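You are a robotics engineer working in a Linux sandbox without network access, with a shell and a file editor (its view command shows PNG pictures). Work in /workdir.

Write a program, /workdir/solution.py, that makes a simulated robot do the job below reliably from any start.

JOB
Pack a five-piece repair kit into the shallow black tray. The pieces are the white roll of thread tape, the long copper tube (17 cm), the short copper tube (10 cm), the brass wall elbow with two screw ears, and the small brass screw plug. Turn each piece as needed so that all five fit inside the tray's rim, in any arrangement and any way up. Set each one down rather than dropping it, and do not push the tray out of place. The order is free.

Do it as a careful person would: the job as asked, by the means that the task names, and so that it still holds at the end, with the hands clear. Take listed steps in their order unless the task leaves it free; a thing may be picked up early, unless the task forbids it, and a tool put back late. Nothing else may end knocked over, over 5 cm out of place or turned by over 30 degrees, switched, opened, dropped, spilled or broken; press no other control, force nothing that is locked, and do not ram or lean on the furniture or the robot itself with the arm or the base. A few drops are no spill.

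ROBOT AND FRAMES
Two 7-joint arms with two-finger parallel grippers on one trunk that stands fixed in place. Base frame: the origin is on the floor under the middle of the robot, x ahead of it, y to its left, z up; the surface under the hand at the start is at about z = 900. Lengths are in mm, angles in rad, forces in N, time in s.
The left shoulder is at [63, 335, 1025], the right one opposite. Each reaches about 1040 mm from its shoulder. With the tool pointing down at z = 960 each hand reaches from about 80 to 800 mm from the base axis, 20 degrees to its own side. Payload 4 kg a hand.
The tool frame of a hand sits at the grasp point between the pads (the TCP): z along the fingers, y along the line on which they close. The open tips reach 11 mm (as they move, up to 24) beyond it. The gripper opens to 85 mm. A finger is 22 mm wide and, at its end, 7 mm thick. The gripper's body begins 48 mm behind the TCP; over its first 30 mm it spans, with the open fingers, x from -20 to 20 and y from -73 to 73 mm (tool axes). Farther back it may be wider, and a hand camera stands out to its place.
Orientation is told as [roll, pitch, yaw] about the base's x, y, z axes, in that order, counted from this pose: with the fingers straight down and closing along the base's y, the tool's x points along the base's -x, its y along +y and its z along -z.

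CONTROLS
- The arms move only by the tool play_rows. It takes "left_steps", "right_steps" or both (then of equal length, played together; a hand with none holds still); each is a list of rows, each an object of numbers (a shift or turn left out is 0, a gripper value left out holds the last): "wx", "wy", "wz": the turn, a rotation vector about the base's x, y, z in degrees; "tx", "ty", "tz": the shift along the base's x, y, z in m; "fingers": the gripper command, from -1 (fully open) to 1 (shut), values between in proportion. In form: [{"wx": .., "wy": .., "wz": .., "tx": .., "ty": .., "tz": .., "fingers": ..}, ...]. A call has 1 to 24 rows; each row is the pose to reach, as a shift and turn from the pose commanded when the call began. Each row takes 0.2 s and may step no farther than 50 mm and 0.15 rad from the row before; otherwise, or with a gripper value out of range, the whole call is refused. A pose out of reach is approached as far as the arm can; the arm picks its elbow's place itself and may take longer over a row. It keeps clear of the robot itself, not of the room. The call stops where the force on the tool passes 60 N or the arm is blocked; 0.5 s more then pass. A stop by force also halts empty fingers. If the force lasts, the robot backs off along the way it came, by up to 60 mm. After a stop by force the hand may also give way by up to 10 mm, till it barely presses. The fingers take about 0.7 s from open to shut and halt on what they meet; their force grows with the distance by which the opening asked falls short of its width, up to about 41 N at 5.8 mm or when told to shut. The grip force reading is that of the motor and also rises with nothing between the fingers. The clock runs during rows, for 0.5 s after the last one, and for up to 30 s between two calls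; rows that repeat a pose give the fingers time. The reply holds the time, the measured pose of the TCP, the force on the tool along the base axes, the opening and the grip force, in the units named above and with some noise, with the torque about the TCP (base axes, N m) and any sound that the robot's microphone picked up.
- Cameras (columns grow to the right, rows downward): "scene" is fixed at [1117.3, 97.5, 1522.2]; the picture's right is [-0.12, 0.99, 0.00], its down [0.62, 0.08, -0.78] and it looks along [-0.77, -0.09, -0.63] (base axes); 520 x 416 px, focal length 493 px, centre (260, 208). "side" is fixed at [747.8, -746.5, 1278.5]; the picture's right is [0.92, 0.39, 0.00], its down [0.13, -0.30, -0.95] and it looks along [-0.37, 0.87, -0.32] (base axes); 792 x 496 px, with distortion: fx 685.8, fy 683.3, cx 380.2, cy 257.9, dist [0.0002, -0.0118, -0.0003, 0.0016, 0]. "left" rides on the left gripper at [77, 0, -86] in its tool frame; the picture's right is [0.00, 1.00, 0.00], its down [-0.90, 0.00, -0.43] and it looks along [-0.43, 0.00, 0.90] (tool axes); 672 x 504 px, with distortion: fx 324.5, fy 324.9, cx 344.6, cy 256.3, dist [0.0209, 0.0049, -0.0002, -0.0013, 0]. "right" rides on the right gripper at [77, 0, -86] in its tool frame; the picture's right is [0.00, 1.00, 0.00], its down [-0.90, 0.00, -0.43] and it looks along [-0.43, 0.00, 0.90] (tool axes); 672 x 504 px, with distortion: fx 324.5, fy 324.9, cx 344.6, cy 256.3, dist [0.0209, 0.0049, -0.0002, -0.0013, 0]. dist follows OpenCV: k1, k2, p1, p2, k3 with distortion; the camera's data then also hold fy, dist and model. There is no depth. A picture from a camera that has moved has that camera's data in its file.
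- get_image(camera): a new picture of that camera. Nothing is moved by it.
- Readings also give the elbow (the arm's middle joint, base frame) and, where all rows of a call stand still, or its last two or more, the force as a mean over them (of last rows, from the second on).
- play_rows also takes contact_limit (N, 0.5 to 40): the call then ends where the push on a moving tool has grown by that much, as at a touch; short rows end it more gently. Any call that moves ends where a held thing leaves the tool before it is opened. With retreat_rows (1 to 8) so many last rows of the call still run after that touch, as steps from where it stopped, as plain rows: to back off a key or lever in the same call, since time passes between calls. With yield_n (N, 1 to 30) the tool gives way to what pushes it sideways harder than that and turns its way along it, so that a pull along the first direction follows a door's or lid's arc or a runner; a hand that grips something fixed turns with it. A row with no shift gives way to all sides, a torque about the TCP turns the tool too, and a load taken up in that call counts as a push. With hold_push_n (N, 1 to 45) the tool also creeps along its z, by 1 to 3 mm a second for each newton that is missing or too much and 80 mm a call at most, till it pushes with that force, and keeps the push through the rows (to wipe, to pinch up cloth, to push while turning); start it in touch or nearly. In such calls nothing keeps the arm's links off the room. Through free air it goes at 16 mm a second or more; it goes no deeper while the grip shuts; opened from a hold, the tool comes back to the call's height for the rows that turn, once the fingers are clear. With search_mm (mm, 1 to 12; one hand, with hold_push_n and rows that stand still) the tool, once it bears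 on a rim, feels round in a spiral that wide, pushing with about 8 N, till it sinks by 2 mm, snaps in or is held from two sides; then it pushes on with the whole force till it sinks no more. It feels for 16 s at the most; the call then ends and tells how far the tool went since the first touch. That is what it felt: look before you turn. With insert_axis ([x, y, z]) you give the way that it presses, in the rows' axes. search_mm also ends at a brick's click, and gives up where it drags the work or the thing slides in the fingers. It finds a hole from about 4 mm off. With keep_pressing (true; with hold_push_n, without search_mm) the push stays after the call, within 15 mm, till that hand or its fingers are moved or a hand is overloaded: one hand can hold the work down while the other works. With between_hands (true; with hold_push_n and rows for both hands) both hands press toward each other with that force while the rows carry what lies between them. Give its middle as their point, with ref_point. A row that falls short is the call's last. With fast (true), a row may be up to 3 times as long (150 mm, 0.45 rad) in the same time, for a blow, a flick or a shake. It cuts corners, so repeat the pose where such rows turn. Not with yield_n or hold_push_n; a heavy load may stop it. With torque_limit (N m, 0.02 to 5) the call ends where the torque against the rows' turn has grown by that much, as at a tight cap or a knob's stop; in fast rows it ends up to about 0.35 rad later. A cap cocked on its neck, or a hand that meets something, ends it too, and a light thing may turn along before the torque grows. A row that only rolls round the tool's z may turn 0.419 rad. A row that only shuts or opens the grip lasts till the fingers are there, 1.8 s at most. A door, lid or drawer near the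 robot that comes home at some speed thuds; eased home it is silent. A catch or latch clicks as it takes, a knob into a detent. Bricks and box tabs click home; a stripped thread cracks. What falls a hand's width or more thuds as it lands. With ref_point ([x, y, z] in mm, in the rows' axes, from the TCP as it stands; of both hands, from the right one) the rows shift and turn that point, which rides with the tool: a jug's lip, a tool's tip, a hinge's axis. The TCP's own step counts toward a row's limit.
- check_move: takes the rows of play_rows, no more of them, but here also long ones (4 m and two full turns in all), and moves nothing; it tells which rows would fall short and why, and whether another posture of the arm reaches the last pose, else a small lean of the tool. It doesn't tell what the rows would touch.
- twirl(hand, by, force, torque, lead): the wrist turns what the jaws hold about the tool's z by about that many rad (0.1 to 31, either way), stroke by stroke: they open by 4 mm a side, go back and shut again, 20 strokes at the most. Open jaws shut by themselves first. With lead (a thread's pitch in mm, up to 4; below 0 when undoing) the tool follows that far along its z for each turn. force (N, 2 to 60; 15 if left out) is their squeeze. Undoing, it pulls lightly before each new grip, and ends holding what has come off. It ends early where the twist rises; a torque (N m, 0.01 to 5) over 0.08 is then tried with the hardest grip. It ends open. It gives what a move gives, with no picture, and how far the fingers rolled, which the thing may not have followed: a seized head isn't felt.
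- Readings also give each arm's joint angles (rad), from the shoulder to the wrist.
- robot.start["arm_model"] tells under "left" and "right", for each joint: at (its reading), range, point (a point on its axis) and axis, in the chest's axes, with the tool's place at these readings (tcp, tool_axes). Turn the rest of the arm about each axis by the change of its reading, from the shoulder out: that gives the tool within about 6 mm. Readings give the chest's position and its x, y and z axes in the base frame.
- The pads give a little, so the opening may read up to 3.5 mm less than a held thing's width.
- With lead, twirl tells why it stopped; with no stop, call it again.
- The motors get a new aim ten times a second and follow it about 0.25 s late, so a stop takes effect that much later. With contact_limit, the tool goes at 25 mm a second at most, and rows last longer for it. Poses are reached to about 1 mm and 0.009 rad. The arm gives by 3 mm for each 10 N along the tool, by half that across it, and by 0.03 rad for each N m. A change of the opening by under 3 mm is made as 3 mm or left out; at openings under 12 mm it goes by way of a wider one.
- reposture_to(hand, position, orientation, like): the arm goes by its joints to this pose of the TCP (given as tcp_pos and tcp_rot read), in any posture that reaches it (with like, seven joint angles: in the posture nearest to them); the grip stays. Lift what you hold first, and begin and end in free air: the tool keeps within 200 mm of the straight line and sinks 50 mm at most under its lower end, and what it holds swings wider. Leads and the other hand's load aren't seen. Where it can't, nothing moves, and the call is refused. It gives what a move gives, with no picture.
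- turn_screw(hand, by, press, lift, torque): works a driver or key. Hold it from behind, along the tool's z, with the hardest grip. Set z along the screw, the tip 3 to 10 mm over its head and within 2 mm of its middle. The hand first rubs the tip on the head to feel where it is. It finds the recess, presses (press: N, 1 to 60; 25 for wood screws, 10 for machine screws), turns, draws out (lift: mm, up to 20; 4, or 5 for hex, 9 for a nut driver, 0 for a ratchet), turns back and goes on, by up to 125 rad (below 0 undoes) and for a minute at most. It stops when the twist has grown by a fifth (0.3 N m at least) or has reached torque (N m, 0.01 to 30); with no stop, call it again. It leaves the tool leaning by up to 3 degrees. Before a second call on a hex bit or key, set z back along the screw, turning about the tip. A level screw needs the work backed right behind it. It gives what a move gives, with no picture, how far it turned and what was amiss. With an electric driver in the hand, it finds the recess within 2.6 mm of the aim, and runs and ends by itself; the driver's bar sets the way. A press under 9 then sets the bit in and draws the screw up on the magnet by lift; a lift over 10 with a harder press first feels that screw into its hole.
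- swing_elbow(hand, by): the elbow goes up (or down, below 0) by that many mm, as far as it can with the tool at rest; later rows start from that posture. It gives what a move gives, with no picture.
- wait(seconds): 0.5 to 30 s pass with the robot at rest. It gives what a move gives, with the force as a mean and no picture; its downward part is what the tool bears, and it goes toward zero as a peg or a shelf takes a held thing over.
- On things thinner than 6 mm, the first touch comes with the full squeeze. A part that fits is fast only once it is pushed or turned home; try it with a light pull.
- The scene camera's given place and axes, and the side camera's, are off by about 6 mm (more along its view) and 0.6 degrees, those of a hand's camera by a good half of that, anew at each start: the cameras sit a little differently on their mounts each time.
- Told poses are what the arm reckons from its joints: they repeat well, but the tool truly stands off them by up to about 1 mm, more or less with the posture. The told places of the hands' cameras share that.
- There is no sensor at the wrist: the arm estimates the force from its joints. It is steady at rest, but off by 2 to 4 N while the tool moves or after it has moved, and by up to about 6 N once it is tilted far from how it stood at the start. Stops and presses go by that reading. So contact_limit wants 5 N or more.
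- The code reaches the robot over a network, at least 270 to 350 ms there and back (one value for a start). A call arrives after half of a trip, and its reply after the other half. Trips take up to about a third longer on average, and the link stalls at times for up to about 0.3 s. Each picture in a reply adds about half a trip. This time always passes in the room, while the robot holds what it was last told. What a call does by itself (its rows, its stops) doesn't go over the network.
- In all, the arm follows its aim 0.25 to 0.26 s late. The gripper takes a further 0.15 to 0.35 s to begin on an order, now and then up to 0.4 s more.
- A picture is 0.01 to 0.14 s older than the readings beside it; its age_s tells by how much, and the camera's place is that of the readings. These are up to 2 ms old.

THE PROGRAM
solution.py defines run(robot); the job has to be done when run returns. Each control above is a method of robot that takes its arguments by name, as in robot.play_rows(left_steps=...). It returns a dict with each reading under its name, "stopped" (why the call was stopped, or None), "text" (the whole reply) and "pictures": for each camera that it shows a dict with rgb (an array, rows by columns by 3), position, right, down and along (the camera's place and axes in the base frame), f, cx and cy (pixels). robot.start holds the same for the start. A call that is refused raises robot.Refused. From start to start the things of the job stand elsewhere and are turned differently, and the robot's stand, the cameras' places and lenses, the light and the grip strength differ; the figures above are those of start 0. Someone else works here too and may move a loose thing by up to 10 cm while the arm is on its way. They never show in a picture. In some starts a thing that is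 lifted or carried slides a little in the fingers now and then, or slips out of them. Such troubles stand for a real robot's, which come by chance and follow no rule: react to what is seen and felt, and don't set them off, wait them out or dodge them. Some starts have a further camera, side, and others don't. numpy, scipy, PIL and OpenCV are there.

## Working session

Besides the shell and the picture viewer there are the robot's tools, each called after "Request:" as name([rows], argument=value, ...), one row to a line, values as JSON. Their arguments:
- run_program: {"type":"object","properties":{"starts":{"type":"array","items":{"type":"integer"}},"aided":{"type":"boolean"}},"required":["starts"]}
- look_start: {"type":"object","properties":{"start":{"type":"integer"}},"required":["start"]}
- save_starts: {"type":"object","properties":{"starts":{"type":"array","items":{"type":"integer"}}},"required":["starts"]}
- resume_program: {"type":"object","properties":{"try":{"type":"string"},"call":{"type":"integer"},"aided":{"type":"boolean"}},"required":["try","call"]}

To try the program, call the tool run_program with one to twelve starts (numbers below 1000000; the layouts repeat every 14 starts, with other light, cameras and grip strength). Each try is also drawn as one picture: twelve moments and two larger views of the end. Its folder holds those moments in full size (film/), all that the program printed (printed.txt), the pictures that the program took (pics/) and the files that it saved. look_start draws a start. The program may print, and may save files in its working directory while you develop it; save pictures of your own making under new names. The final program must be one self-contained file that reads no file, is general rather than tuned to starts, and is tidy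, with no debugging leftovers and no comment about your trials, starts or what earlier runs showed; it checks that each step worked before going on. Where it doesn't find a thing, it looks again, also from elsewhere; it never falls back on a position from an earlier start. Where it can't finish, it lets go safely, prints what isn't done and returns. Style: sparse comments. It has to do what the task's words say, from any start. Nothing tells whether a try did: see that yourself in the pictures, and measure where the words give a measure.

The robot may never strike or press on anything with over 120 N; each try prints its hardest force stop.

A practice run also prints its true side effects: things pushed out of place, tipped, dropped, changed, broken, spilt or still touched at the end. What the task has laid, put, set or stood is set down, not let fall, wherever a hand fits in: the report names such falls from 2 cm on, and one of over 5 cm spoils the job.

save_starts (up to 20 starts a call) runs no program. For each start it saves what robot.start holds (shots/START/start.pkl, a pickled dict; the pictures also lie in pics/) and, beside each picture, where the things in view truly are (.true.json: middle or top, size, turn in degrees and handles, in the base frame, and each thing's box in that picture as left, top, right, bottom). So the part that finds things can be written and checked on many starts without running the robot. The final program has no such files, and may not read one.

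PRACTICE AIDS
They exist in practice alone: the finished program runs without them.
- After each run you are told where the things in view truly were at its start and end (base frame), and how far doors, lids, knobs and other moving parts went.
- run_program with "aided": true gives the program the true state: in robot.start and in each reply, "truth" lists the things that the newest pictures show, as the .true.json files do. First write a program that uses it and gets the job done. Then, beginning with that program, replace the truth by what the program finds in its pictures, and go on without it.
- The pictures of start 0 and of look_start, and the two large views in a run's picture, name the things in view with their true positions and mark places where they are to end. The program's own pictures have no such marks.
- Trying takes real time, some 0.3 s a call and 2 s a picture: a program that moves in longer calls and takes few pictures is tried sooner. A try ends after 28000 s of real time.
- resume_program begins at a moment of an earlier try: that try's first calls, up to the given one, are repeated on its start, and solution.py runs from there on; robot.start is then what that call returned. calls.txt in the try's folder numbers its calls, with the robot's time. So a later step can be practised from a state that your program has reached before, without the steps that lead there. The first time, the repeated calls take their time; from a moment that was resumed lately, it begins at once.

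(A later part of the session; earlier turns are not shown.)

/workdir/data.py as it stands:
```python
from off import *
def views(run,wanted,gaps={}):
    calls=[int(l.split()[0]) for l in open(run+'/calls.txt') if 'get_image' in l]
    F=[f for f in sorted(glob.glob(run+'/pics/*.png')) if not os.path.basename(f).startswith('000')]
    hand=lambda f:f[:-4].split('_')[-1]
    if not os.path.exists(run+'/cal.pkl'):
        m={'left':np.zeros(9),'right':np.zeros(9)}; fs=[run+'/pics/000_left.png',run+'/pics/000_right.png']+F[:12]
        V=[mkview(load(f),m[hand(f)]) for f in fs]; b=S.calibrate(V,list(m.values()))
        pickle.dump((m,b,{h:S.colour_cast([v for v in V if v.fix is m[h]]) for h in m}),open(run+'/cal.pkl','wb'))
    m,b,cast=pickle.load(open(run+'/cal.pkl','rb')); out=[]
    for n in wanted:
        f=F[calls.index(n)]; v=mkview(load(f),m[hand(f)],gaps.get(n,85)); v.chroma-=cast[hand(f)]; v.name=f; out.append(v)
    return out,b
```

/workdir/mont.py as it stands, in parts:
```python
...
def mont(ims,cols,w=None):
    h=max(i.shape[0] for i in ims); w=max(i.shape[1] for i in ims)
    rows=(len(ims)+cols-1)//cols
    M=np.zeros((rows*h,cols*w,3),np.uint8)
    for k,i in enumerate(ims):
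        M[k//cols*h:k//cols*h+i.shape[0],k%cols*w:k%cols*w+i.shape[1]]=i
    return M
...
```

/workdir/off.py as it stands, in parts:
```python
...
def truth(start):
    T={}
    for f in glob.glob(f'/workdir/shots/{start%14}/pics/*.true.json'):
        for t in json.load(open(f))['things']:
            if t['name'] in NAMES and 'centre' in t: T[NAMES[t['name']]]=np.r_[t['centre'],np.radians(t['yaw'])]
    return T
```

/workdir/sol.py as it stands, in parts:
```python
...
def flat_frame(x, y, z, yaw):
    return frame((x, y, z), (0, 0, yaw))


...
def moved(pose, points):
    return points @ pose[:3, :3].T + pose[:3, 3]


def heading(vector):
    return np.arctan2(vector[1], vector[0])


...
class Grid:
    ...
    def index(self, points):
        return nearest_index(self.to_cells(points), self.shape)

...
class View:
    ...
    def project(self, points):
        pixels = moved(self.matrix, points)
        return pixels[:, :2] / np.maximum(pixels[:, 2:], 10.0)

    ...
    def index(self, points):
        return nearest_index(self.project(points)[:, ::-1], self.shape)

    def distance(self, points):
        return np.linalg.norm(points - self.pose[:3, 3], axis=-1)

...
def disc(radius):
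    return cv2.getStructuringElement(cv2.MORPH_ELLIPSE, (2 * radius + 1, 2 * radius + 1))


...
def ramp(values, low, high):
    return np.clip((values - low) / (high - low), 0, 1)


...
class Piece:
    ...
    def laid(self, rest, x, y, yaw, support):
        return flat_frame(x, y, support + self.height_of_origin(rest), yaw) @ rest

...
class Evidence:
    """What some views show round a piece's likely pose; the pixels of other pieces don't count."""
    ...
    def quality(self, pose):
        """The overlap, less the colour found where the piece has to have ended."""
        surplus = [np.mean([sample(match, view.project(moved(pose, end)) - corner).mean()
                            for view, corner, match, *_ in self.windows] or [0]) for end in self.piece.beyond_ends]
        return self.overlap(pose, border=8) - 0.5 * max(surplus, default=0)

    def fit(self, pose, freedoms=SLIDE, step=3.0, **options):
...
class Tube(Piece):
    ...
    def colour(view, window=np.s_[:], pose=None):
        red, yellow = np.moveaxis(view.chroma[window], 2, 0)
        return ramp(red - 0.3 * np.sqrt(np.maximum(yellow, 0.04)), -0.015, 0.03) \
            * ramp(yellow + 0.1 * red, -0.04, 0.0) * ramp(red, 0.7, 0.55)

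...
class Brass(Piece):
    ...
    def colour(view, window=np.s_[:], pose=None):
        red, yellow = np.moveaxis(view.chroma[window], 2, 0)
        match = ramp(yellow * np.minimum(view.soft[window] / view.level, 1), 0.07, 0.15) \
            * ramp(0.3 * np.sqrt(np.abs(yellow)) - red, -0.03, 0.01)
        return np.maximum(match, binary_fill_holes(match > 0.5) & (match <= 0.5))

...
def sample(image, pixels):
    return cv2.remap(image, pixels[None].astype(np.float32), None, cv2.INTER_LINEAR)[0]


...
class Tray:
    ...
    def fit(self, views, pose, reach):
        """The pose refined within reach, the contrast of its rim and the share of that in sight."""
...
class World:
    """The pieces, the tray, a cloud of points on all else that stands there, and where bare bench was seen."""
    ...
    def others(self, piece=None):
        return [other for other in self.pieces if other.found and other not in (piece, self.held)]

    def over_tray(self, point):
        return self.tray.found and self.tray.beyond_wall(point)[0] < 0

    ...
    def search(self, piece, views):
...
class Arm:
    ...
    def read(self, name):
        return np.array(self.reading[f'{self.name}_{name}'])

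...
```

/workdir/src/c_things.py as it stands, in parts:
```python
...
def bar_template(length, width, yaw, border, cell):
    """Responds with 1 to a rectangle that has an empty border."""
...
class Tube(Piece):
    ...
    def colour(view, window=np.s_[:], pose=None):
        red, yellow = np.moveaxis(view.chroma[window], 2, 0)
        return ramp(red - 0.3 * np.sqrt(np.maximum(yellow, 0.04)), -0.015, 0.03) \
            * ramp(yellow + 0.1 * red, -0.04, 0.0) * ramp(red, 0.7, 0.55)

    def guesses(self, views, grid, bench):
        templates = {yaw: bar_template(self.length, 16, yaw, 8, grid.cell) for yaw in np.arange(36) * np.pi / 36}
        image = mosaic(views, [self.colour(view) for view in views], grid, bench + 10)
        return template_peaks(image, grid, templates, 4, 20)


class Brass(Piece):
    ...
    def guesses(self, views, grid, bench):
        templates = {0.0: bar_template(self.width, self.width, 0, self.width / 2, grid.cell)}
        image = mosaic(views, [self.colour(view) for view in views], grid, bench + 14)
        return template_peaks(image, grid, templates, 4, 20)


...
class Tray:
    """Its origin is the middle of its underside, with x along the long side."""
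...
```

Request:
run_program(starts=[7,1], aided=true)

```text
start 7: the program ran to its end; ended at 62 s after 15 calls; force stops 0; side effects: none; picture: runs/011_start7/film.png
truly, at the start (base frame, mm): roll of thread tape middle [395.0, 228.0, 907.0], turned -61.0 degrees; tube tray top [480.0, -110.0, 904.0], turned -90.0 degrees; long copper tube middle [397.0, 82.0, 908.0], turned 137.0 degrees; short copper tube middle [574.0, 385.0, 908.0], turned -145.0 degrees; hex brass wall elbow middle [572.0, 222.0, 916.0], turned 101.0 degrees; brass test plug middle [692.0, -414.0, 913.0], turned 99.0 degrees; tube tray middle [480.0, -110.0, 911.0], turned -90.0 degrees; sanding block middle [430.0, -330.0, 915.0], turned -85.0 degrees; hand cup brush middle [545.0, -343.0, 912.0], turned 82.0 degrees; new copper end cap middle [670.0, -96.0, 911.0], turned -90.0 degrees; tin of end caps middle [670.0, -75.0, 925.0], turned -90.0 degrees; scale power key middle [685.0, 170.0, 947.0], slid to -0.0 (shut 0.0, open 2.0); tare key middle [685.0, 125.0, 947.0], slid to -0.0 (shut 0.0, open 2.0); new copper end cap middle [682.0, -59.0, 911.0], turned 10.0 degrees; sample key middle [685.0, 78.0, 947.0], slid to -0.0 (shut 0.0, open 2.0); new copper end cap middle [689.0, -81.0, 911.0], turned -40.0 degrees
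truly, at the end (base frame, mm): roll of thread tape middle [395.0, 228.0, 907.0], turned -61.0 degrees; tube tray top [480.0, -110.0, 904.0], turned -90.0 degrees; long copper tube middle [397.0, 82.0, 908.0], turned 137.0 degrees; short copper tube middle [574.0, 385.0, 908.0], turned -145.0 degrees; hex brass wall elbow middle [572.0, 222.0, 916.0], turned 101.0 degrees; brass test plug middle [692.0, -414.0, 913.0], turned 99.0 degrees; vice jaw middle [354.0, -670.0, 970.0], slid to 0.0 (shut 0.0, open 80.0); vice screw bar middle [280.0, -670.0, 946.0], turned to 0.0 degrees (shut 0.0, open 200.0); sanding block middle [430.0, -330.0, 915.0], turned -85.0 degrees; batch card middle [560.0, -470.0, 900.0], turned 0.0 degrees; hand cup brush middle [545.0, -343.0, 912.0], turned 82.0 degrees; copper coupling middle [639.0, 547.0, 909.0], turned -113.0 degrees; copper coupling middle [651.0, 512.0, 909.0], turned -67.0 degrees; copper coupling middle [657.0, 541.0, 909.0], turned -111.0 degrees; copper coupling middle [660.0, 570.0, 909.0], turned -109.0 degrees; rubber stamp middle [680.0, -540.0, 939.0], turned -90.0 degrees
truly, parts that move: scale power key slides from 0 (shut) to 2 (open) mm: -0 at the start, -0 to -0 on the way, -0 at the end; tare key slides from 0 (shut) to 2 (open) mm: -0 at the start, -0 to -0 on the way, -0 at the end; sample key slides from 0 (shut) to 2 (open) mm: -0 at the start, -0 to -0 on the way, -0 at the end; vice jaw slides from 0 (shut) to 80 (open) mm: 0 at the start, 0 to 0 on the way, 0 at the end; vice screw bar turns from 0 (shut) to 200 (open) degrees: 0 at the start, 0 to 0 on the way, 0 at the end; brusher spindle brush turns from 0 (shut) to 360 (open) degrees: 0 at the start, 0 to 0 on the way, 0 at the end
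go right 7 [ 299.  -520.2 1129.8   -3.1    0.2] [-0.2  -0.16  0.51  1.74 -0.05  1.4   0.72] [  -6. -323. 1440.]
go left 10 [ 539.7  330.5 1190.4    1.6    0.4] [-0.08  0.48  0.41  0.88 -0.64  1.96  1.83] [ 256.  351. 1396.]
go left 14 [ 680.5  269.  1199.2    3.1    0.6] [ 0.63  0.34  0.76  1.23 -0.29  1.01  0.1 ] [ 181.  250. 1420.]
go left 17 [ 360.1  300.9 1190.5    3.1    0.4] [ 0.9  -0.41  0.37  1.77  0.37  1.36 -0.53] [ -38.  463. 1412.]
go left 19 [ 300.1  519.9 1130.2    3.1    0.2] [ 0.97 -0.63  0.94  1.75  0.5   1.56 -0.02] [ -71.  534. 1369.]
repost left 28 [ 300.6  519.5 1130.6    3.1    0.2] [-2.02  0.68 -2.15  1.71  0.58  1.6  -0.09] [ -66.  557. 1356.]
go left 31 [ 489.9  402.7 1058.8    2.5   -0. ] [-0.92  0.74 -1.51  1.42  0.74  1.66  0.13] [ 221.  558. 1340.]
the left arm fell short
go left 35 [ 496.1 -148.6 1060.2    4.7    0. ] [ 0.81  1.06 -0.63  0.09  0.6   2.01 -2.4 ] [ 317.   71. 1234.]
go left 41 [ 299.3  520.8 1130.9    3.1    0.2] [-0.65 -0.13  0.15  1.73 -0.13  1.41  0.81] [  13.  301. 1442.]
go left 44 [ 351.   248.9 1049.7    3.1    0.4] [-0.58 -0.41 -0.65  2.17 -0.27  0.87  0.06] [ -87.  241. 1409.]
go left 48 [ 499.8    0.3 1059.9    3.1    0. ] [-2.12 -0.74 -2.12  0.97 -0.61  1.7  -0.23] [ 197.   77. 1333.]
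go left 51 [ 360.4  300.8 1190.3    3.1    0.5] [-1.61  0.54 -2.5   1.75  0.66  1.51 -0.84] [  34.  540. 1389.]
go left 56 [ 499.  -148.8 1058.4    3.1   -0. ] [-2.33 -1.06 -2.36  0.03 -0.77  2.06 -0.78] [ 304.   51. 1225.]
go left 61 [ 299.2  519.7 1130.2    3.1    0.2] [-1.97  0.72 -2.18  1.71  0.63  1.65 -0.16] [ -60.  577. 1344.]

start 1: the program ran to its end; ended at 69 s after 16 calls; force stops 0; side effects: none; picture: runs/011_start1/film.png
truly, at the start (base frame, mm): roll of thread tape middle [499.0, -33.0, 907.0], turned 22.0 degrees; tube tray top [525.0, -199.0, 904.0], turned 89.0 degrees; long copper tube middle [438.0, 202.0, 908.0], turned 123.0 degrees; short copper tube middle [491.0, 403.0, 908.0], turned -36.0 degrees; hex brass wall elbow middle [391.0, -12.0, 916.0], turned -92.0 degrees; brass test plug middle [375.0, -264.0, 913.0], turned 53.0 degrees; sanding block middle [430.0, -380.0, 915.0], turned -85.0 degrees; tube tray middle [525.0, -199.0, 911.0], turned 89.0 degrees; hand cup brush middle [545.0, -393.0, 912.0], turned 82.0 degrees; new copper end cap middle [650.0, -131.0, 911.0], turned 110.0 degrees; new copper end cap middle [670.0, -146.0, 911.0], turned -90.0 degrees; scale power key middle [685.0, 120.0, 947.0], slid to -0.0 (shut 0.0, open 2.0); tin of end caps middle [670.0, -125.0, 925.0], turned -90.0 degrees; new copper end cap middle [658.0, -109.0, 911.0], turned 60.0 degrees; tare key middle [685.0, 75.0, 947.0], slid to -0.0 (shut 0.0, open 2.0); new copper end cap middle [670.0, -125.0, 911.0], turned 160.0 degrees
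truly, at the end (base frame, mm): roll of thread tape middle [499.0, -33.0, 907.0], turned 22.0 degrees; tube tray top [525.0, -199.0, 904.0], turned 89.0 degrees; long copper tube middle [438.0, 202.0, 908.0], turned 123.0 degrees; short copper tube middle [491.0, 403.0, 908.0], turned -36.0 degrees; hex brass wall elbow middle [391.0, -12.0, 916.0], turned -92.0 degrees; brass test plug middle [375.0, -264.0, 913.0], turned 53.0 degrees; vice jaw middle [354.0, -720.0, 970.0], slid to 0.0 (shut 0.0, open 80.0); vice screw bar middle [280.0, -720.0, 946.0], turned to 0.0 degrees (shut 0.0, open 200.0); sanding block middle [430.0, -380.0, 915.0], turned -85.0 degrees; hand cup brush middle [545.0, -393.0, 912.0], turned 82.0 degrees; batch card middle [560.0, -520.0, 900.0], turned 0.0 degrees; copper coupling middle [639.0, 497.0, 909.0], turned -113.0 degrees; copper coupling middle [651.0, 462.0, 909.0], turned -67.0 degrees; copper coupling middle [657.0, 491.0, 909.0], turned -111.0 degrees; copper coupling middle [660.0, 520.0, 909.0], turned -109.0 degrees; copper slip coupling middle [668.0, 547.0, 909.0], turned -110.0 degrees
truly, parts that move: scale power key slides from 0 (shut) to 2 (open) mm: -0 at the start, -0 to -0 on the way, -0 at the end; tare key slides from 0 (shut) to 2 (open) mm: -0 at the start, -0 to -0 on the way, -0 at the end; vice jaw slides from 0 (shut) to 80 (open) mm: 0 at the start, 0 to 0 on the way, 0 at the end; vice screw bar turns from 0 (shut) to 200 (open) degrees: 0 at the start, 0 to 0 on the way, 0 at the end; sample key slides from 0 (shut) to 2 (open) mm: -0 at the start, -0 to -0 on the way, -0 at the end
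go right 7 [ 300.1 -519.5 1129.6   -3.1    0.2] [-2.65  0.25 -2.1   1.71  0.11  1.39  0.56] [ -35. -364. 1434.]
go left 10 [ 539.7  330.3 1189.8    1.6    0.5] [-0.11  0.48  0.35  0.89 -0.61  1.94  1.82] [ 254.  357. 1397.]
go left 14 [ 680.5  269.6 1199.7    3.1    0.6] [ 0.58  0.33  0.69  1.22 -0.25  1.02  0.07] [ 181.  258. 1421.]
go left 17 [ 359.8  300.9 1190.8    3.1    0.5] [ 0.81 -0.4   0.33  1.77  0.34  1.34 -0.48] [ -47.  452. 1413.]
go left 20 [ 300.4  519.9 1129.2    3.1    0.2] [ 0.92 -0.58  0.96  1.75  0.46  1.53  0.04] [ -71.  516. 1379.]
repost left 29 [ 300.5  519.6 1129.2    3.1    0.2] [-2.02  0.67 -2.13  1.7   0.57  1.6  -0.08] [ -65.  554. 1359.]
go left 32 [ 489.6  404.3 1060.     2.5    0. ] [-0.93  0.73 -1.52  1.42  0.74  1.64  0.14] [ 216.  559. 1342.]
go left 41 [ 495.2 -155.4 1058.9    4.7   -0. ] [ 0.86  1.06  0.87  0.04 -0.85  2.05 -2.38] [ 306.   55. 1227.]
go left 48 [ 299.9  520.7 1130.4    3.1    0.2] [ 1.32 -0.9   0.78  1.75  0.74  1.84 -0.41] [ -13.  647. 1291.]
go left 51 [ 350.4  249.8 1049.4    3.1    0.4] [ 1.37 -0.4   0.57  2.2   0.62  1.05 -1.05] [  34.  488. 1414.]
go left 55 [ 499.6   -0.2 1060.5    3.1    0. ] [ 1.    0.65  0.78  1.02 -0.45  1.62 -0.35] [ 206.  116. 1356.]
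go left 59 [ 360.7  300.3 1190.1    3.1    0.4] [ 1.32 -0.5   0.52  1.78  0.57  1.48 -0.78] [  18.  524. 1396.]
go left 64 [ 499.8 -150.1 1060.2    3.1    0. ] [ 0.85  1.05  0.63  0.07 -0.61  2.03 -0.81] [ 307.   59. 1231.]
go left 69 [ 299.4  520.  1129.9    3.1    0.2] [ 1.   -0.64  0.94  1.75  0.53  1.59 -0.06] [ -66.  544. 1364.]
```

```bash
cd /workdir && grep -n "seen" runs/008_start{4,6,11}/printed.txt runs/007_start0/printed.txt | grep -i "tube.*uv" | cut -c1-230
```

```text
runs/008_start4/printed.txt:18:[59 t121] seen tray c1.70; long tube q0.74 [565.  12. 909.]; tape q0.93 uv[ 45.1 -28.9]; plug q0.93 [ 641. -257.  913.]
runs/008_start4/printed.txt:30:[84 t179] seen tray c1.71; long tube q0.88 [565.  12. 909.]; tape q0.93 uv[ 45.1 -29.1]; elbow q0.87 uv[-58.5 -32.5]; plug q0.93 [ 641. -257.  913.]
runs/008_start4/printed.txt:42:[105 t216] seen tray c1.72; long tube q0.71 [565.  12. 909.]; tape q0.93 uv[ 45.1 -29.1]; elbow q0.81 uv[-58.5 -32.6]; plug q0.90 uv[-61.8  39.3]
runs/008_start4/printed.txt:54:[130 t269] seen tray c1.71; long tube q0.83 [565.  12. 909.]; short tube q0.88 LEANS fallen uv[39.2 26.7]; tape q0.93 uv[ 45.2 -29.1]; elbow q0.85 uv[-58.5 -32.5]; plug q0.90 uv[-61.9  39.3]
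runs/008_start4/printed.txt:56:[134 t275] seen tray c1.66; short tube q0.78 uv[42.5 29.5]; tape q0.92 uv[ 45.2 -29.2]; elbow q0.87 uv[-58.1 -32.6]; plug q0.91 uv[-62.  40.]
runs/008_start4/printed.txt:66:[151 t308] seen tray c1.74; short tube q0.80 uv[40.6 29.6]; tape q0.93 uv[ 45.2 -29.1]; elbow q0.84 uv[-58.4 -32.5]; plug q0.85 uv[-61.7  40.2]
runs/008_start4/printed.txt:68:[155 t313] seen tray c0.79; long tube q0.82 [565.  13. 909.]; short tube q0.72 uv[39.2 29.3]; tape q0.91 uv[ 45.4 -28.7]
runs/008_start4/printed.txt:78:[171 t343] seen tray c1.69; long tube q0.86 uv[-1.7  8.5]; short tube q0.78 LEANS uv[37.7 27.1]; tape q0.93 uv[ 45.2 -29.2]; elbow q0.89 uv[-58.6 -32.3]; plug q0.89 uv[-61.2  40.1]
runs/008_start4/printed.txt:80:[175 t350] seen tray c1.62; long tube q0.91 uv[-1.7 12. ]; short tube q0.81 LEANS fallen uv[43.1 31.4]; tape q0.92 uv[ 45.1 -25.3]; elbow q0.88 uv[-58.3 -28.8]; plug q0.92 uv[-61.1  43.5]
runs/008_start4/printed.txt:87:[187 t371] seen tray c1.71; long tube q0.91 uv[-1.  11.4]; short tube q0.86 LEANS uv[40.7 31.5]; tape q0.93 uv[ 45.5 -25.9]; elbow q0.90 uv[-58.2 -29.5]; plug q0.93 uv[-61.1  42.7]
runs/008_start4/printed.txt:90:[191 t377] seen tray c1.77; long tube q0.87 uv[-0.3 11.6]; short tube q0.79 LEANS uv[38.8 30.7]; tape q0.93 uv[ 45.7 -26. ]; plug q0.88 uv[-60.8  43. ]
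runs/008_start4/printed.txt:93:[195 t383] seen tray c1.56; long tube q0.92 uv[-1.4  8.3]; short tube q0.73 uv[39.3 29.4]; tape q0.93 uv[ 45.  -28.8]; elbow q0.93 uv[-58.1 -32.1]; plug q0.94 uv[-61.1  39.9]
runs/008_start6/printed.txt:16:[53 t111] seen tray c1.57; long tube q0.94 [496.  76. 909.]; tape q0.94 uv[-42.5 -29.5]
runs/008_start6/printed.txt:28:[77 t161] seen tray c1.58; long tube q0.94 [496.  75. 909.]; tape q0.93 uv[-42.6 -29.5]; elbow q0.87 uv[ 60.9 -28.2]
runs/008_start6/printed.txt:40:[99 t199] seen tray c1.71; long tube q0.94 [496.  76. 909.]; tape q0.93 uv[-42.6 -29.3]; elbow q0.92 uv[ 61.2 -28.1]; plug q0.90 uv[61.2 38.6]
runs/008_start6/printed.txt:52:[123 t251] seen tray c1.60; long tube q0.92 [496.  76. 909.]; short tube q0.85 uv[-38.9  26.4]; tape q0.93 uv[-42.5 -29.6]; elbow q0.86 uv[ 60.9 -28.1]; plug q0.91 uv[61.4 39.1]
runs/008_start6/printed.txt:54:[129 t264] seen tray c0.65; long tube q0.96 [496.  75. 909.]; elbow q0.93 uv[ 61.9 -28.9]; plug q0.92 uv[62.  38.2]
runs/008_start6/printed.txt:64:[147 t306] seen tray c1.60; long tube q0.89 uv[2.5 7.6]; short tube q0.85 uv[-37.8  26.5]; tape q0.93 uv[-42.6 -29.4]; elbow q0.86 uv[ 60.8 -28.1]; plug q0.91 uv[61.4 38.9]
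runs/008_start11/printed.txt:54:[130 t253] seen tray c1.89; short tube q0.78 uv[-42.7  29.6]; tape q0.93 uv[-44.1 -28.2]; elbow q0.96 uv[ 60.5 -33.2]; plug q0.90 uv[62.1 40.2]
runs/008_start11/printed.txt:66:[154 t301] seen tray c1.94; long tube q0.84 LEANS uv[0.4 9.2]; short tube q0.83 LEANS uv[-42.4  28.4]; tape q0.93 uv[-44.  -28.1]; elbow q0.96 uv[ 60.3 -33.1]; plug q0.90 uv[61.7 40.6]
runs/008_start11/printed.txt:68:[158 t306] seen tray c2.01; long tube q0.86 uv[2. 9.]; short tube q0.83 LEANS uv[-42.4  28.9]; tape q0.90 uv[-44.1 -28.2]; elbow q0.96 uv[ 60.5 -33.2]; plug q0.92 uv[61.9 40.4]
runs/008_start11/printed.txt:71:[162 t311] seen tray c1.78; long tube q0.85 LEANS uv[ 0.8 10.3]; short tube q0.83 LEANS uv[-42.1  31.3]; tape q0.93 uv[-44.1 -28. ]; elbow q0.96 uv[ 60.4 -33.1]; plug q0.93 uv[62.  40.4]
runs/008_start11/printed.txt:74:[166 t317] seen tray c1.81; long tube q0.78 LEANS uv[ 1.3 10.4]; short tube q0.83 LEANS fallen uv[-41.5  29.5]; tape q0.92 uv[-43.8 -28. ]; elbow q0.96 uv[ 60.5 -33.2]; plug q0.91 uv[61.8 40.1]
runs/008_start11/printed.txt:81:[178 t336] seen tray c1.86; long tube q0.81 uv[1.9 7.6]; short tube q0.82 LEANS fallen uv[-42.8  33.8]; tape q0.92 uv[-44.  -28.1]; elbow q0.96 uv[ 60.7 -33.2]; plug q0.91 uv[61.8 40.7]
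runs/008_start11/printed.txt:91:[194 t362] seen tray c1.91; long tube q0.81 LEANS uv[-0.3 12. ]; short tube q0.73 uv[-44.6  35.7]; tape q0.93 uv[-44.1 -28.1]; elbow q0.96 uv[ 60.3 -33.2]; plug q0.90 uv[61.8 40. ]
runs/008_start11/printed.txt:93:[198 t369] seen tray c1.73; long tube q0.78 uv[-0.4 12.4]; short tube q0.77 LEANS uv[-42.6  35.6]; tape q0.91 uv[-43.6 -28.6]; plug q0.91 uv[61.9 40.1]
runs/008_start11/printed.txt:96:[202 t375] seen tray c1.72; long tube q0.74 uv[ 1.4 12. ]; short tube q0.76 LEANS uv[-41.9  37.5]; tape q0.93 uv[-44.1 -28. ]; elbow q0.96 uv[ 60.6 -33. ]; plug q0.92 uv[61.8 40.5]
runs/008_start11/printed.txt:99:[206 t383] seen tray c1.70; long tube q0.82 LEANS fallen uv[-1.5 14. ]; short tube q0.78 LEANS fallen uv[-41.   35.6]; tape q0.91 uv[-44.  -28.3]; elbow q0.96 uv[ 60.5 -33.2]; plug q0.90 uv[62.2 40.
runs/008_start11/printed.txt:102:[210 t391] seen tray c1.97; long tube q0.80 LEANS uv[-1.3 12.4]; short tube q0.76 LEANS fallen uv[-41.1  34.9]; tape q0.91 uv[-44.5 -28.2]; elbow q0.96 uv[ 60.2 -33.4]; plug q0.91 uv[61.5 40.3]
runs/008_start11/printed.txt:112:[227 t418] seen tray c1.94; long tube q0.79 uv[0.2 9.7]; short tube q0.73 uv[-45.9  36.3]; tape q0.93 uv[-44.1 -28.2]; elbow q0.96 uv[ 60.4 -33.2]; plug q0.90 uv[62.1 40.2]
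runs/007_start0/printed.txt:47:[141 t281] seen tray c1.50; short tube q0.93 uv[39.4 29.1]; tape q0.93 uv[ 48.9 -27.1]; elbow q0.91 uv[-58.8 -27.2]; plug q0.92 uv[-60.6  39.5]
runs/007_start0/printed.txt:62:[169 t342] seen tray c0.99; long tube q0.97 [ 521. -181.  908.]; tape q0.93 uv[ 49.6 -27.5]
runs/007_start0/printed.txt:71:[189 t383] seen tray c1.50; long tube q0.85 uv[-4.7  8.7]; short tube q0.88 uv[39.7 29.3]; tape q0.93 uv[ 48.9 -27. ]; elbow q0.91 uv[-58.8 -27.5]; plug q0.84 uv[-60.7  39.9]
```

```bash
cd /workdir && cat > v3.py <<'E'
from data import *
import sys
ims=[]
for a in sys.argv[1:]:
    run,n=a.split(':'); (v,),b=views('runs/'+run,[int(n)]); T=truth(int(run.split('start')[1]))
    c=v.project(T['tray'][None,:3])[0].astype(int); w=np.s_[max(c[1]-150,0):c[1]+150,max(c[0]-150,0):c[0]+150]; sc=1.3
    m=S.Tube.colour(v,w); r=v.soft[w]/v.level
    print(a,'level',v.level, np.histogram(r[m>0.5],np.arange(0,2,.1))[0])
    for im in (v.rgb[w][:,:,::-1],cv2.cvtColor((m*255).astype(np.uint8),cv2.COLOR_GRAY2BGR),cv2.applyColorMap(np.clip(r*m*200,0,255).astype(np.uint8),cv2.COLORMAP_JET)):
        im=cv2.resize(im,None,fx=sc,fy=sc,interpolation=cv2.INTER_CUBIC); ims.append(im)
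cv2.imwrite('pics/m1.png',mont(ims[::3]+ims[1::3]+ims[2::3],len(ims)//3))
E
python3 v3.py 008_start1:253 008_start1:281 008_start4:175 008_start6:160 2>&1 | tail
```

```text
008_start1:281 level 159.07153 [1357  785  918  968  801  864  754  724  711  823  785  788  711  626   69    0    0    0    0]
008_start4:175 level 203.78784 [1377 1087 1153 1331 1268 1210 1142 1003  827  924 1717 2028    0    0    0    0    0    0    0]
Traceback (most recent call last):
  File "/workdir/v3.py", line 5, in <module>
    run,n=a.split(':'); (v,),b=views('runs/'+run,[int(n)]); T=truth(int(run.split('start')[1]))
                               ~~~~~^^^^^^^^^^^^^^^^^^^^^^
  File "/workdir/data.py", line 12, in views
    f=F[calls.index(n)]; v=mkview(load(f),m[hand(f)],gaps.get(n,85)); v.chroma-=cast[hand(f)]; v.name=f; out.append(v)
        ~~~~~~~~~~~^^^
ValueError: 160 is not in list
```

```bash
cd /workdir && python3 v3.py 008_start1:253 008_start4:175 008_start11:206 007_start0:189 2>&1 | tail
```

```text
008_start1:253 level 151.57088 [1928 1399 1329 1271 1010 1282 1060  900 1089 1254 1307 1140  844  369    2    0    0    0    0]
008_start4:175 level 203.78784 [1377 1087 1153 1331 1268 1210 1142 1003  827  924 1717 2028    0    0    0    0    0    0    0]
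008_start11:206 level 114.2488 [2713 1072 1118 1294  957  813  878  951 1047 1222  714  696  807  612  631  535  516  438  113]
007_start0:189 level 193.79024 [ 974  568  949  856  833  719  806  930  791  805 1177 1279  179    0    0    0    0    0    0]
```

View /workdir/pics/m1.png

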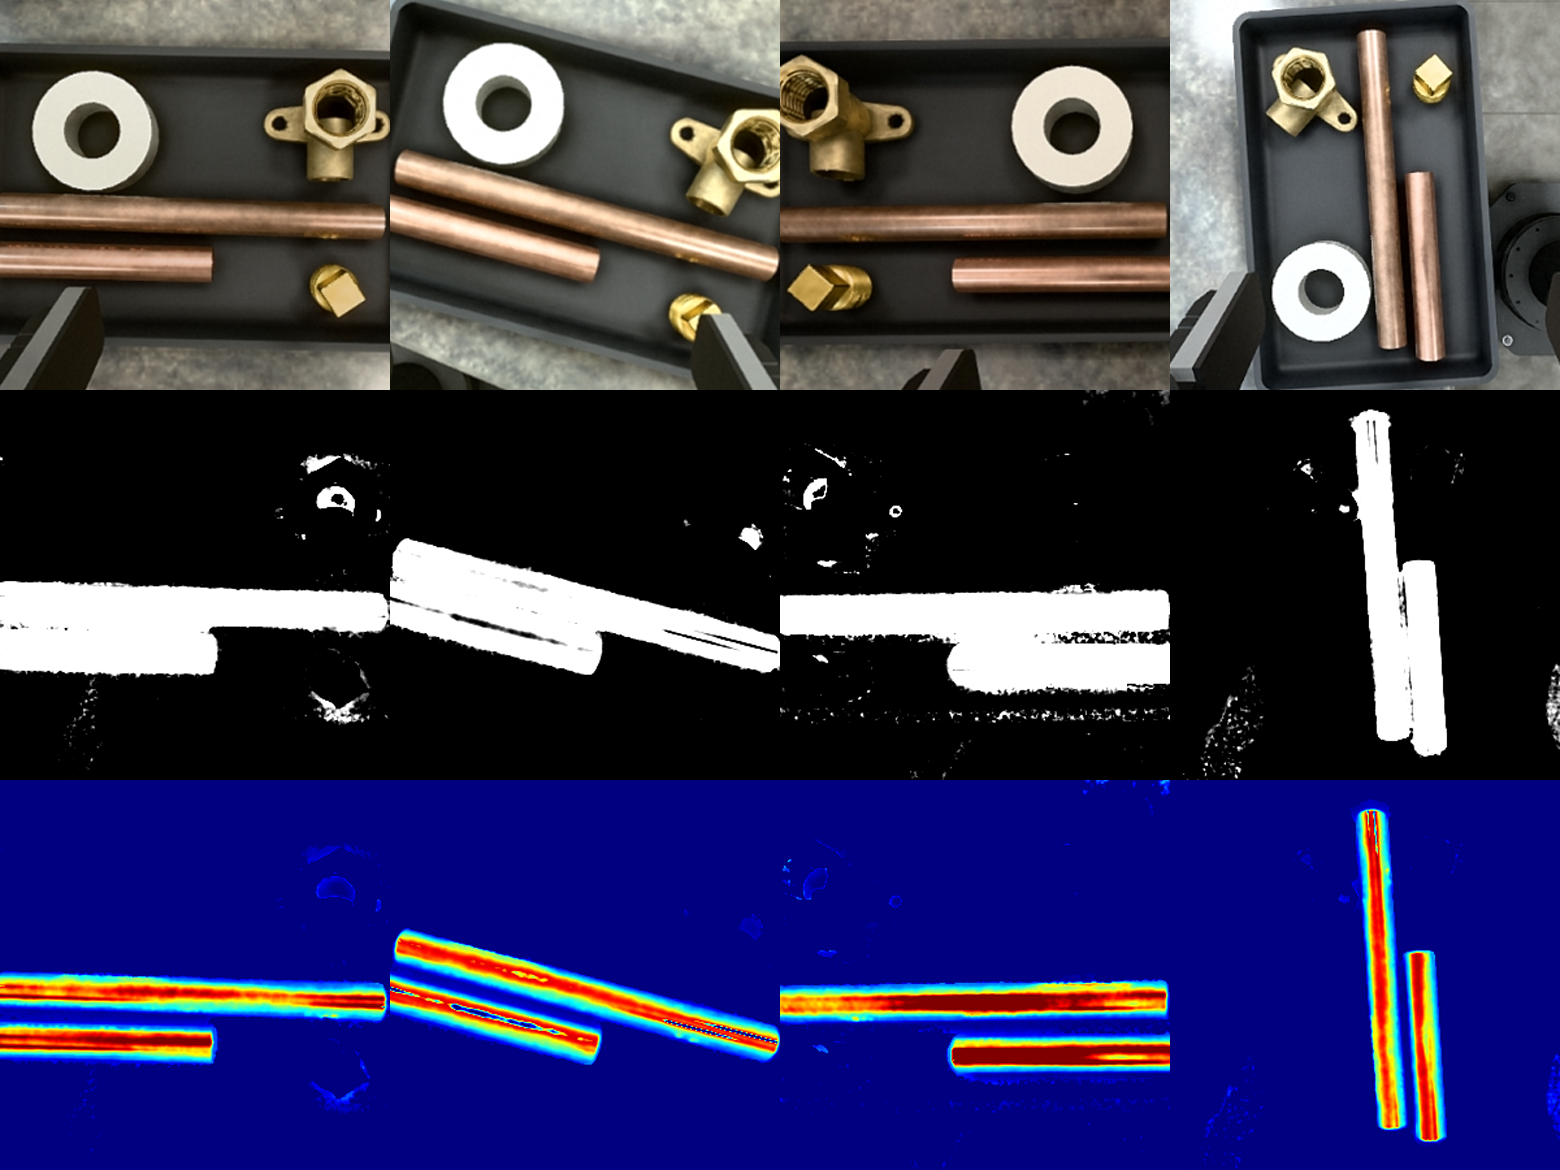

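```bash
cd /workdir && cat > t12.py <<'E'
from data import *
import sys,re
cases=[]
for run in ['007_start0','008_start1','008_start4','008_start6','008_start11']:
    T=truth(int(run.split('start')[1]))
    L=[l for l in open(f'runs/{run}/printed.txt') if ' seen ' in l and re.search(r'tube q[\d.]+[ A-Za-z]*uv',l)]
    L=L[::max(len(L)//3,1)][:4]
    for l in L:
        n=int(l[1:].split()[0]); V,b=views('runs/'+run,[n-2,n])
        cases.append((run,n,V,b,T))
def worlds():
    for run,n,V,b,T in cases:
        w=S.World(); w.bench=b; w.tray.pose=S.flat_frame(*T['tray'][:2],b,T['tray'][3]); w.tray.found=True
        yield run,n,V,w
old=S.Tube.colour
# reference poses by search with the old colour
ref={}
def mk(lo,hi):
    def colour(view, window=np.s_[:], pose=None):
        m=old(view,window); soft=view.soft[window]
        rel=soft/np.maximum(cv2.dilate(soft*(m>0.5),np.ones((31,31))),30)
        m=m*S.ramp(rel,lo,hi)
        return np.maximum(m,cv2.morphologyEx(m.astype(np.float32),cv2.MORPH_CLOSE,S.disc(4))*S.ramp(rel,0.7,0.9))
    return staticmethod(colour)
S.Tube.colour=mk(.1,.18)
for run,n,V,w in worlds():
    for p in w.pieces[:2]:
        w.search(p,V)
    ref[run,n]=[p.pose if p.found and w.over_tray(p.pose[:3,3]) else None for p in w.pieces[:2]]
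for lo,hi in ((0,0.01),(.06,.12),(.1,.16),(.13,.19),(.17,.23)):
    S.Tube.colour=mk(lo,hi); R=[]
    for run,n,V,w in worlds():
        for p,r in zip(w.pieces[:2],ref[run,n]):
            p.found=r is not None
            if p.found: p.pose=p.laid(p.rests[0],*r[:2,3],S.heading(r[:,0]),w.bench+4)
        for p in w.pieces[:2]:
            if not p.found: continue
            e=S.Evidence(p,V,p.pose,w.others(p))
            if e.in_sight<.75: continue
            f=e.fit(p.pose); g=e.fit(f,S.FREE,6.0,rounds=3)
            R.append((e.quality(f),e.quality(g)-e.quality(f),g[2,3]-f[2,3]))
    R=np.array(R); print(lo,hi,len(R),'q',R[:,0].min().round(2),R[:,0].mean().round(2),'gain',R[:,1].max().round(2),R[:,1].mean().round(3),'dz',R[:,2].min().round(1),R[:,2].mean().round(1),R[:,2].max().round(1))
E
python3 t12.py
```

```text
0 0.01 20 q 0.57 0.79 gain 0.18 0.057 dz 0.9 7.5 19.2
0.06 0.12 20 q 0.68 0.9 gain 0.05 0.016 dz 0.1 2.7 12.9
0.1 0.16 20 q 0.69 0.92 gain 0.04 0.009 dz -0.8 1.8 12.1
0.13 0.19 20 q 0.69 0.92 gain 0.04 0.008 dz -1.1 1.4 11.1
0.17 0.23 20 q 0.68 0.91 gain 0.02 0.007 dz -5.0 -0.3 2.3
```

```bash
cd /workdir && python3 - <<'E'
s=open('src/c_things.py').read()
a=s.index("        return ramp(red - 0.3 * np.sqrt(np.maximum(yellow, 0.04))"); b=s.index("    def guesses(self, views, grid, bench):\n        templates = {yaw: bar_template(self.length")
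s=s[:a]+'''        match = ramp(red - 0.3 * np.sqrt(np.maximum(yellow, 0.04)), -0.015, 0.03) \\
            * ramp(yellow + 0.1 * red, -0.04, 0.0) * ramp(red, 0.7, 0.55)
        brightest = cv2.dilate(view.soft[window] * (match > 0.5), np.ones((31, 31)))
        shine = view.soft[window] / np.maximum(brightest, 0.7 * view.level)
        match = (match * ramp(shine, 0.14, 0.21)).astype(np.float32)
        return np.maximum(match, cv2.morphologyEx(match, cv2.MORPH_CLOSE, disc(4)) * ramp(shine, 0.7, 0.9))

'''+s[b:]
open('src/c_things.py','w').write(s)
E
cat > t13.py <<'E'
from data import *
import sys,re
def cases():
  for run in ['007_start0','008_start1','008_start4','008_start6','008_start11']:
    T=truth(int(run.split('start')[1]))
    for l in [l for l in open(f'runs/{run}/printed.txt') if ' seen ' in l][1:]:
        n=int(l[1:].split()[0])
        try: V,b=views('runs/'+run,[n-2,n])
        except ValueError: continue
        yield run,n,V,S.flat_frame(*T['tray'][:2],b,T['tray'][3])
if __name__=='__main__':
  t=S.Tray()
  for run,n,V,P in cases():
    p0,c0,vis=t.fit(V,P,0)
    if vis<0.5: continue
    p1,c1,_=t.fit(V,P,4)
    e0,e1=[(np.linalg.inv(P)@p)[:2,3] for p in (p0,p1)]
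    if np.abs(e0-e1).max()>0.7 or c0<1.2 or np.abs(e0).max()>1.5: print(run,n,f'vis{vis:.2f} d{V[0].distance(P[:3,3]):.0f} local c{c0:.2f}',e0,f'grid c{c1:.2f}',e1)
E
python3 t13.py
```

```text
007_start0 169 vis0.51 d230 local c0.98 [0.26 0.47] grid c0.97 [0.37 0.43]
008_start1 70 vis0.70 d249 local c0.96 [0.03 0.46] grid c0.97 [0.15 0.52]
008_start1 193 vis0.53 d223 local c1.76 [0.73 0.42] grid c1.79 [3.3  0.28]Traceback (most recent call last):
  File "/workdir/t13.py", line 13, in <module>
    for run,n,V,P in cases():
                     ~~~~~^^
  File "/workdir/t13.py", line 7, in cases
    n=int(l[1:].split()[0])
ValueError: invalid literal for int() with base 10: 'ot'
```

```bash
cd /workdir && sed -i "s/if ' seen ' in l\]\[1:\]/if '] seen ' in l][1:]/" t13.py && python3 t13.py
```

```text
007_start0 169 vis0.51 d230 local c0.98 [0.26 0.47] grid c0.97 [0.37 0.43]
008_start1 70 vis0.70 d249 local c0.96 [0.03 0.46] grid c0.97 [0.15 0.52]
008_start1 193 vis0.53 d223 local c1.76 [0.73 0.42] grid c1.79 [3.3  0.28]
008_start4 130 vis0.92 d245 local c1.71 [-0.14 -0.35] grid c1.62 [-0.18  3.54]
008_start4 155 vis0.53 d291 local c0.79 [-0.65 -0.32] grid c0.79 [-0.62 -0.37]
008_start4 175 vis0.93 d212 local c1.61 [-0.13 -0.35] grid c1.63 [-0.15  3.33]
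008_start4 187 vis0.85 d231 local c1.62 [-0.11 -0.11] grid c1.64 [0.01 2.97]
008_start4 191 vis0.63 d201 local c1.65 [0.41 0.02] grid c1.71 [0.59 3.31]
```

```bash
cd /workdir && cat > v4.py <<'E'
from data import *
import sys
import matplotlib
E
cat > v4.py <<'E'
from data import *
import sys
ims=[]; t=S.Tray()
for a in sys.argv[1:]:
    run,n=a.split(':'); (v,),b=views('runs/'+run,[int(n)]); T=truth(int(run.split('start')[1]))
    P=S.flat_frame(*T['tray'][:2],b,T['tray'][3])
    offs=np.arange(-14,16,0.25)
    px=v.project(S.moved(P,np.concatenate([t.lip+t.outward*k for k in offs])))
    L=S.sample(v.soft*v.clear,px[:30000]).reshape(len(offs),-1) if len(px)<32000 else None
    im=cv2.resize(np.sqrt(L/255)*255,None,fx=4,fy=1.5,interpolation=cv2.INTER_NEAREST).astype(np.uint8); im=cv2.cvtColor(im,cv2.COLOR_GRAY2BGR)
    for o in (0,4.1): im[int((o+14)*4*1.5),::8]=(0,0,255)
    ims.append(im)
cv2.imwrite('pics/m1.png',mont(ims,2))
E
python3 v4.py 008_start4:175 008_start4:130 008_start4:155 008_start1:265 008_start1:70 008_start1:193 007_start0:169 007_start0:189 008_start6:147 008_start11:206
```

```text
(no output)
```

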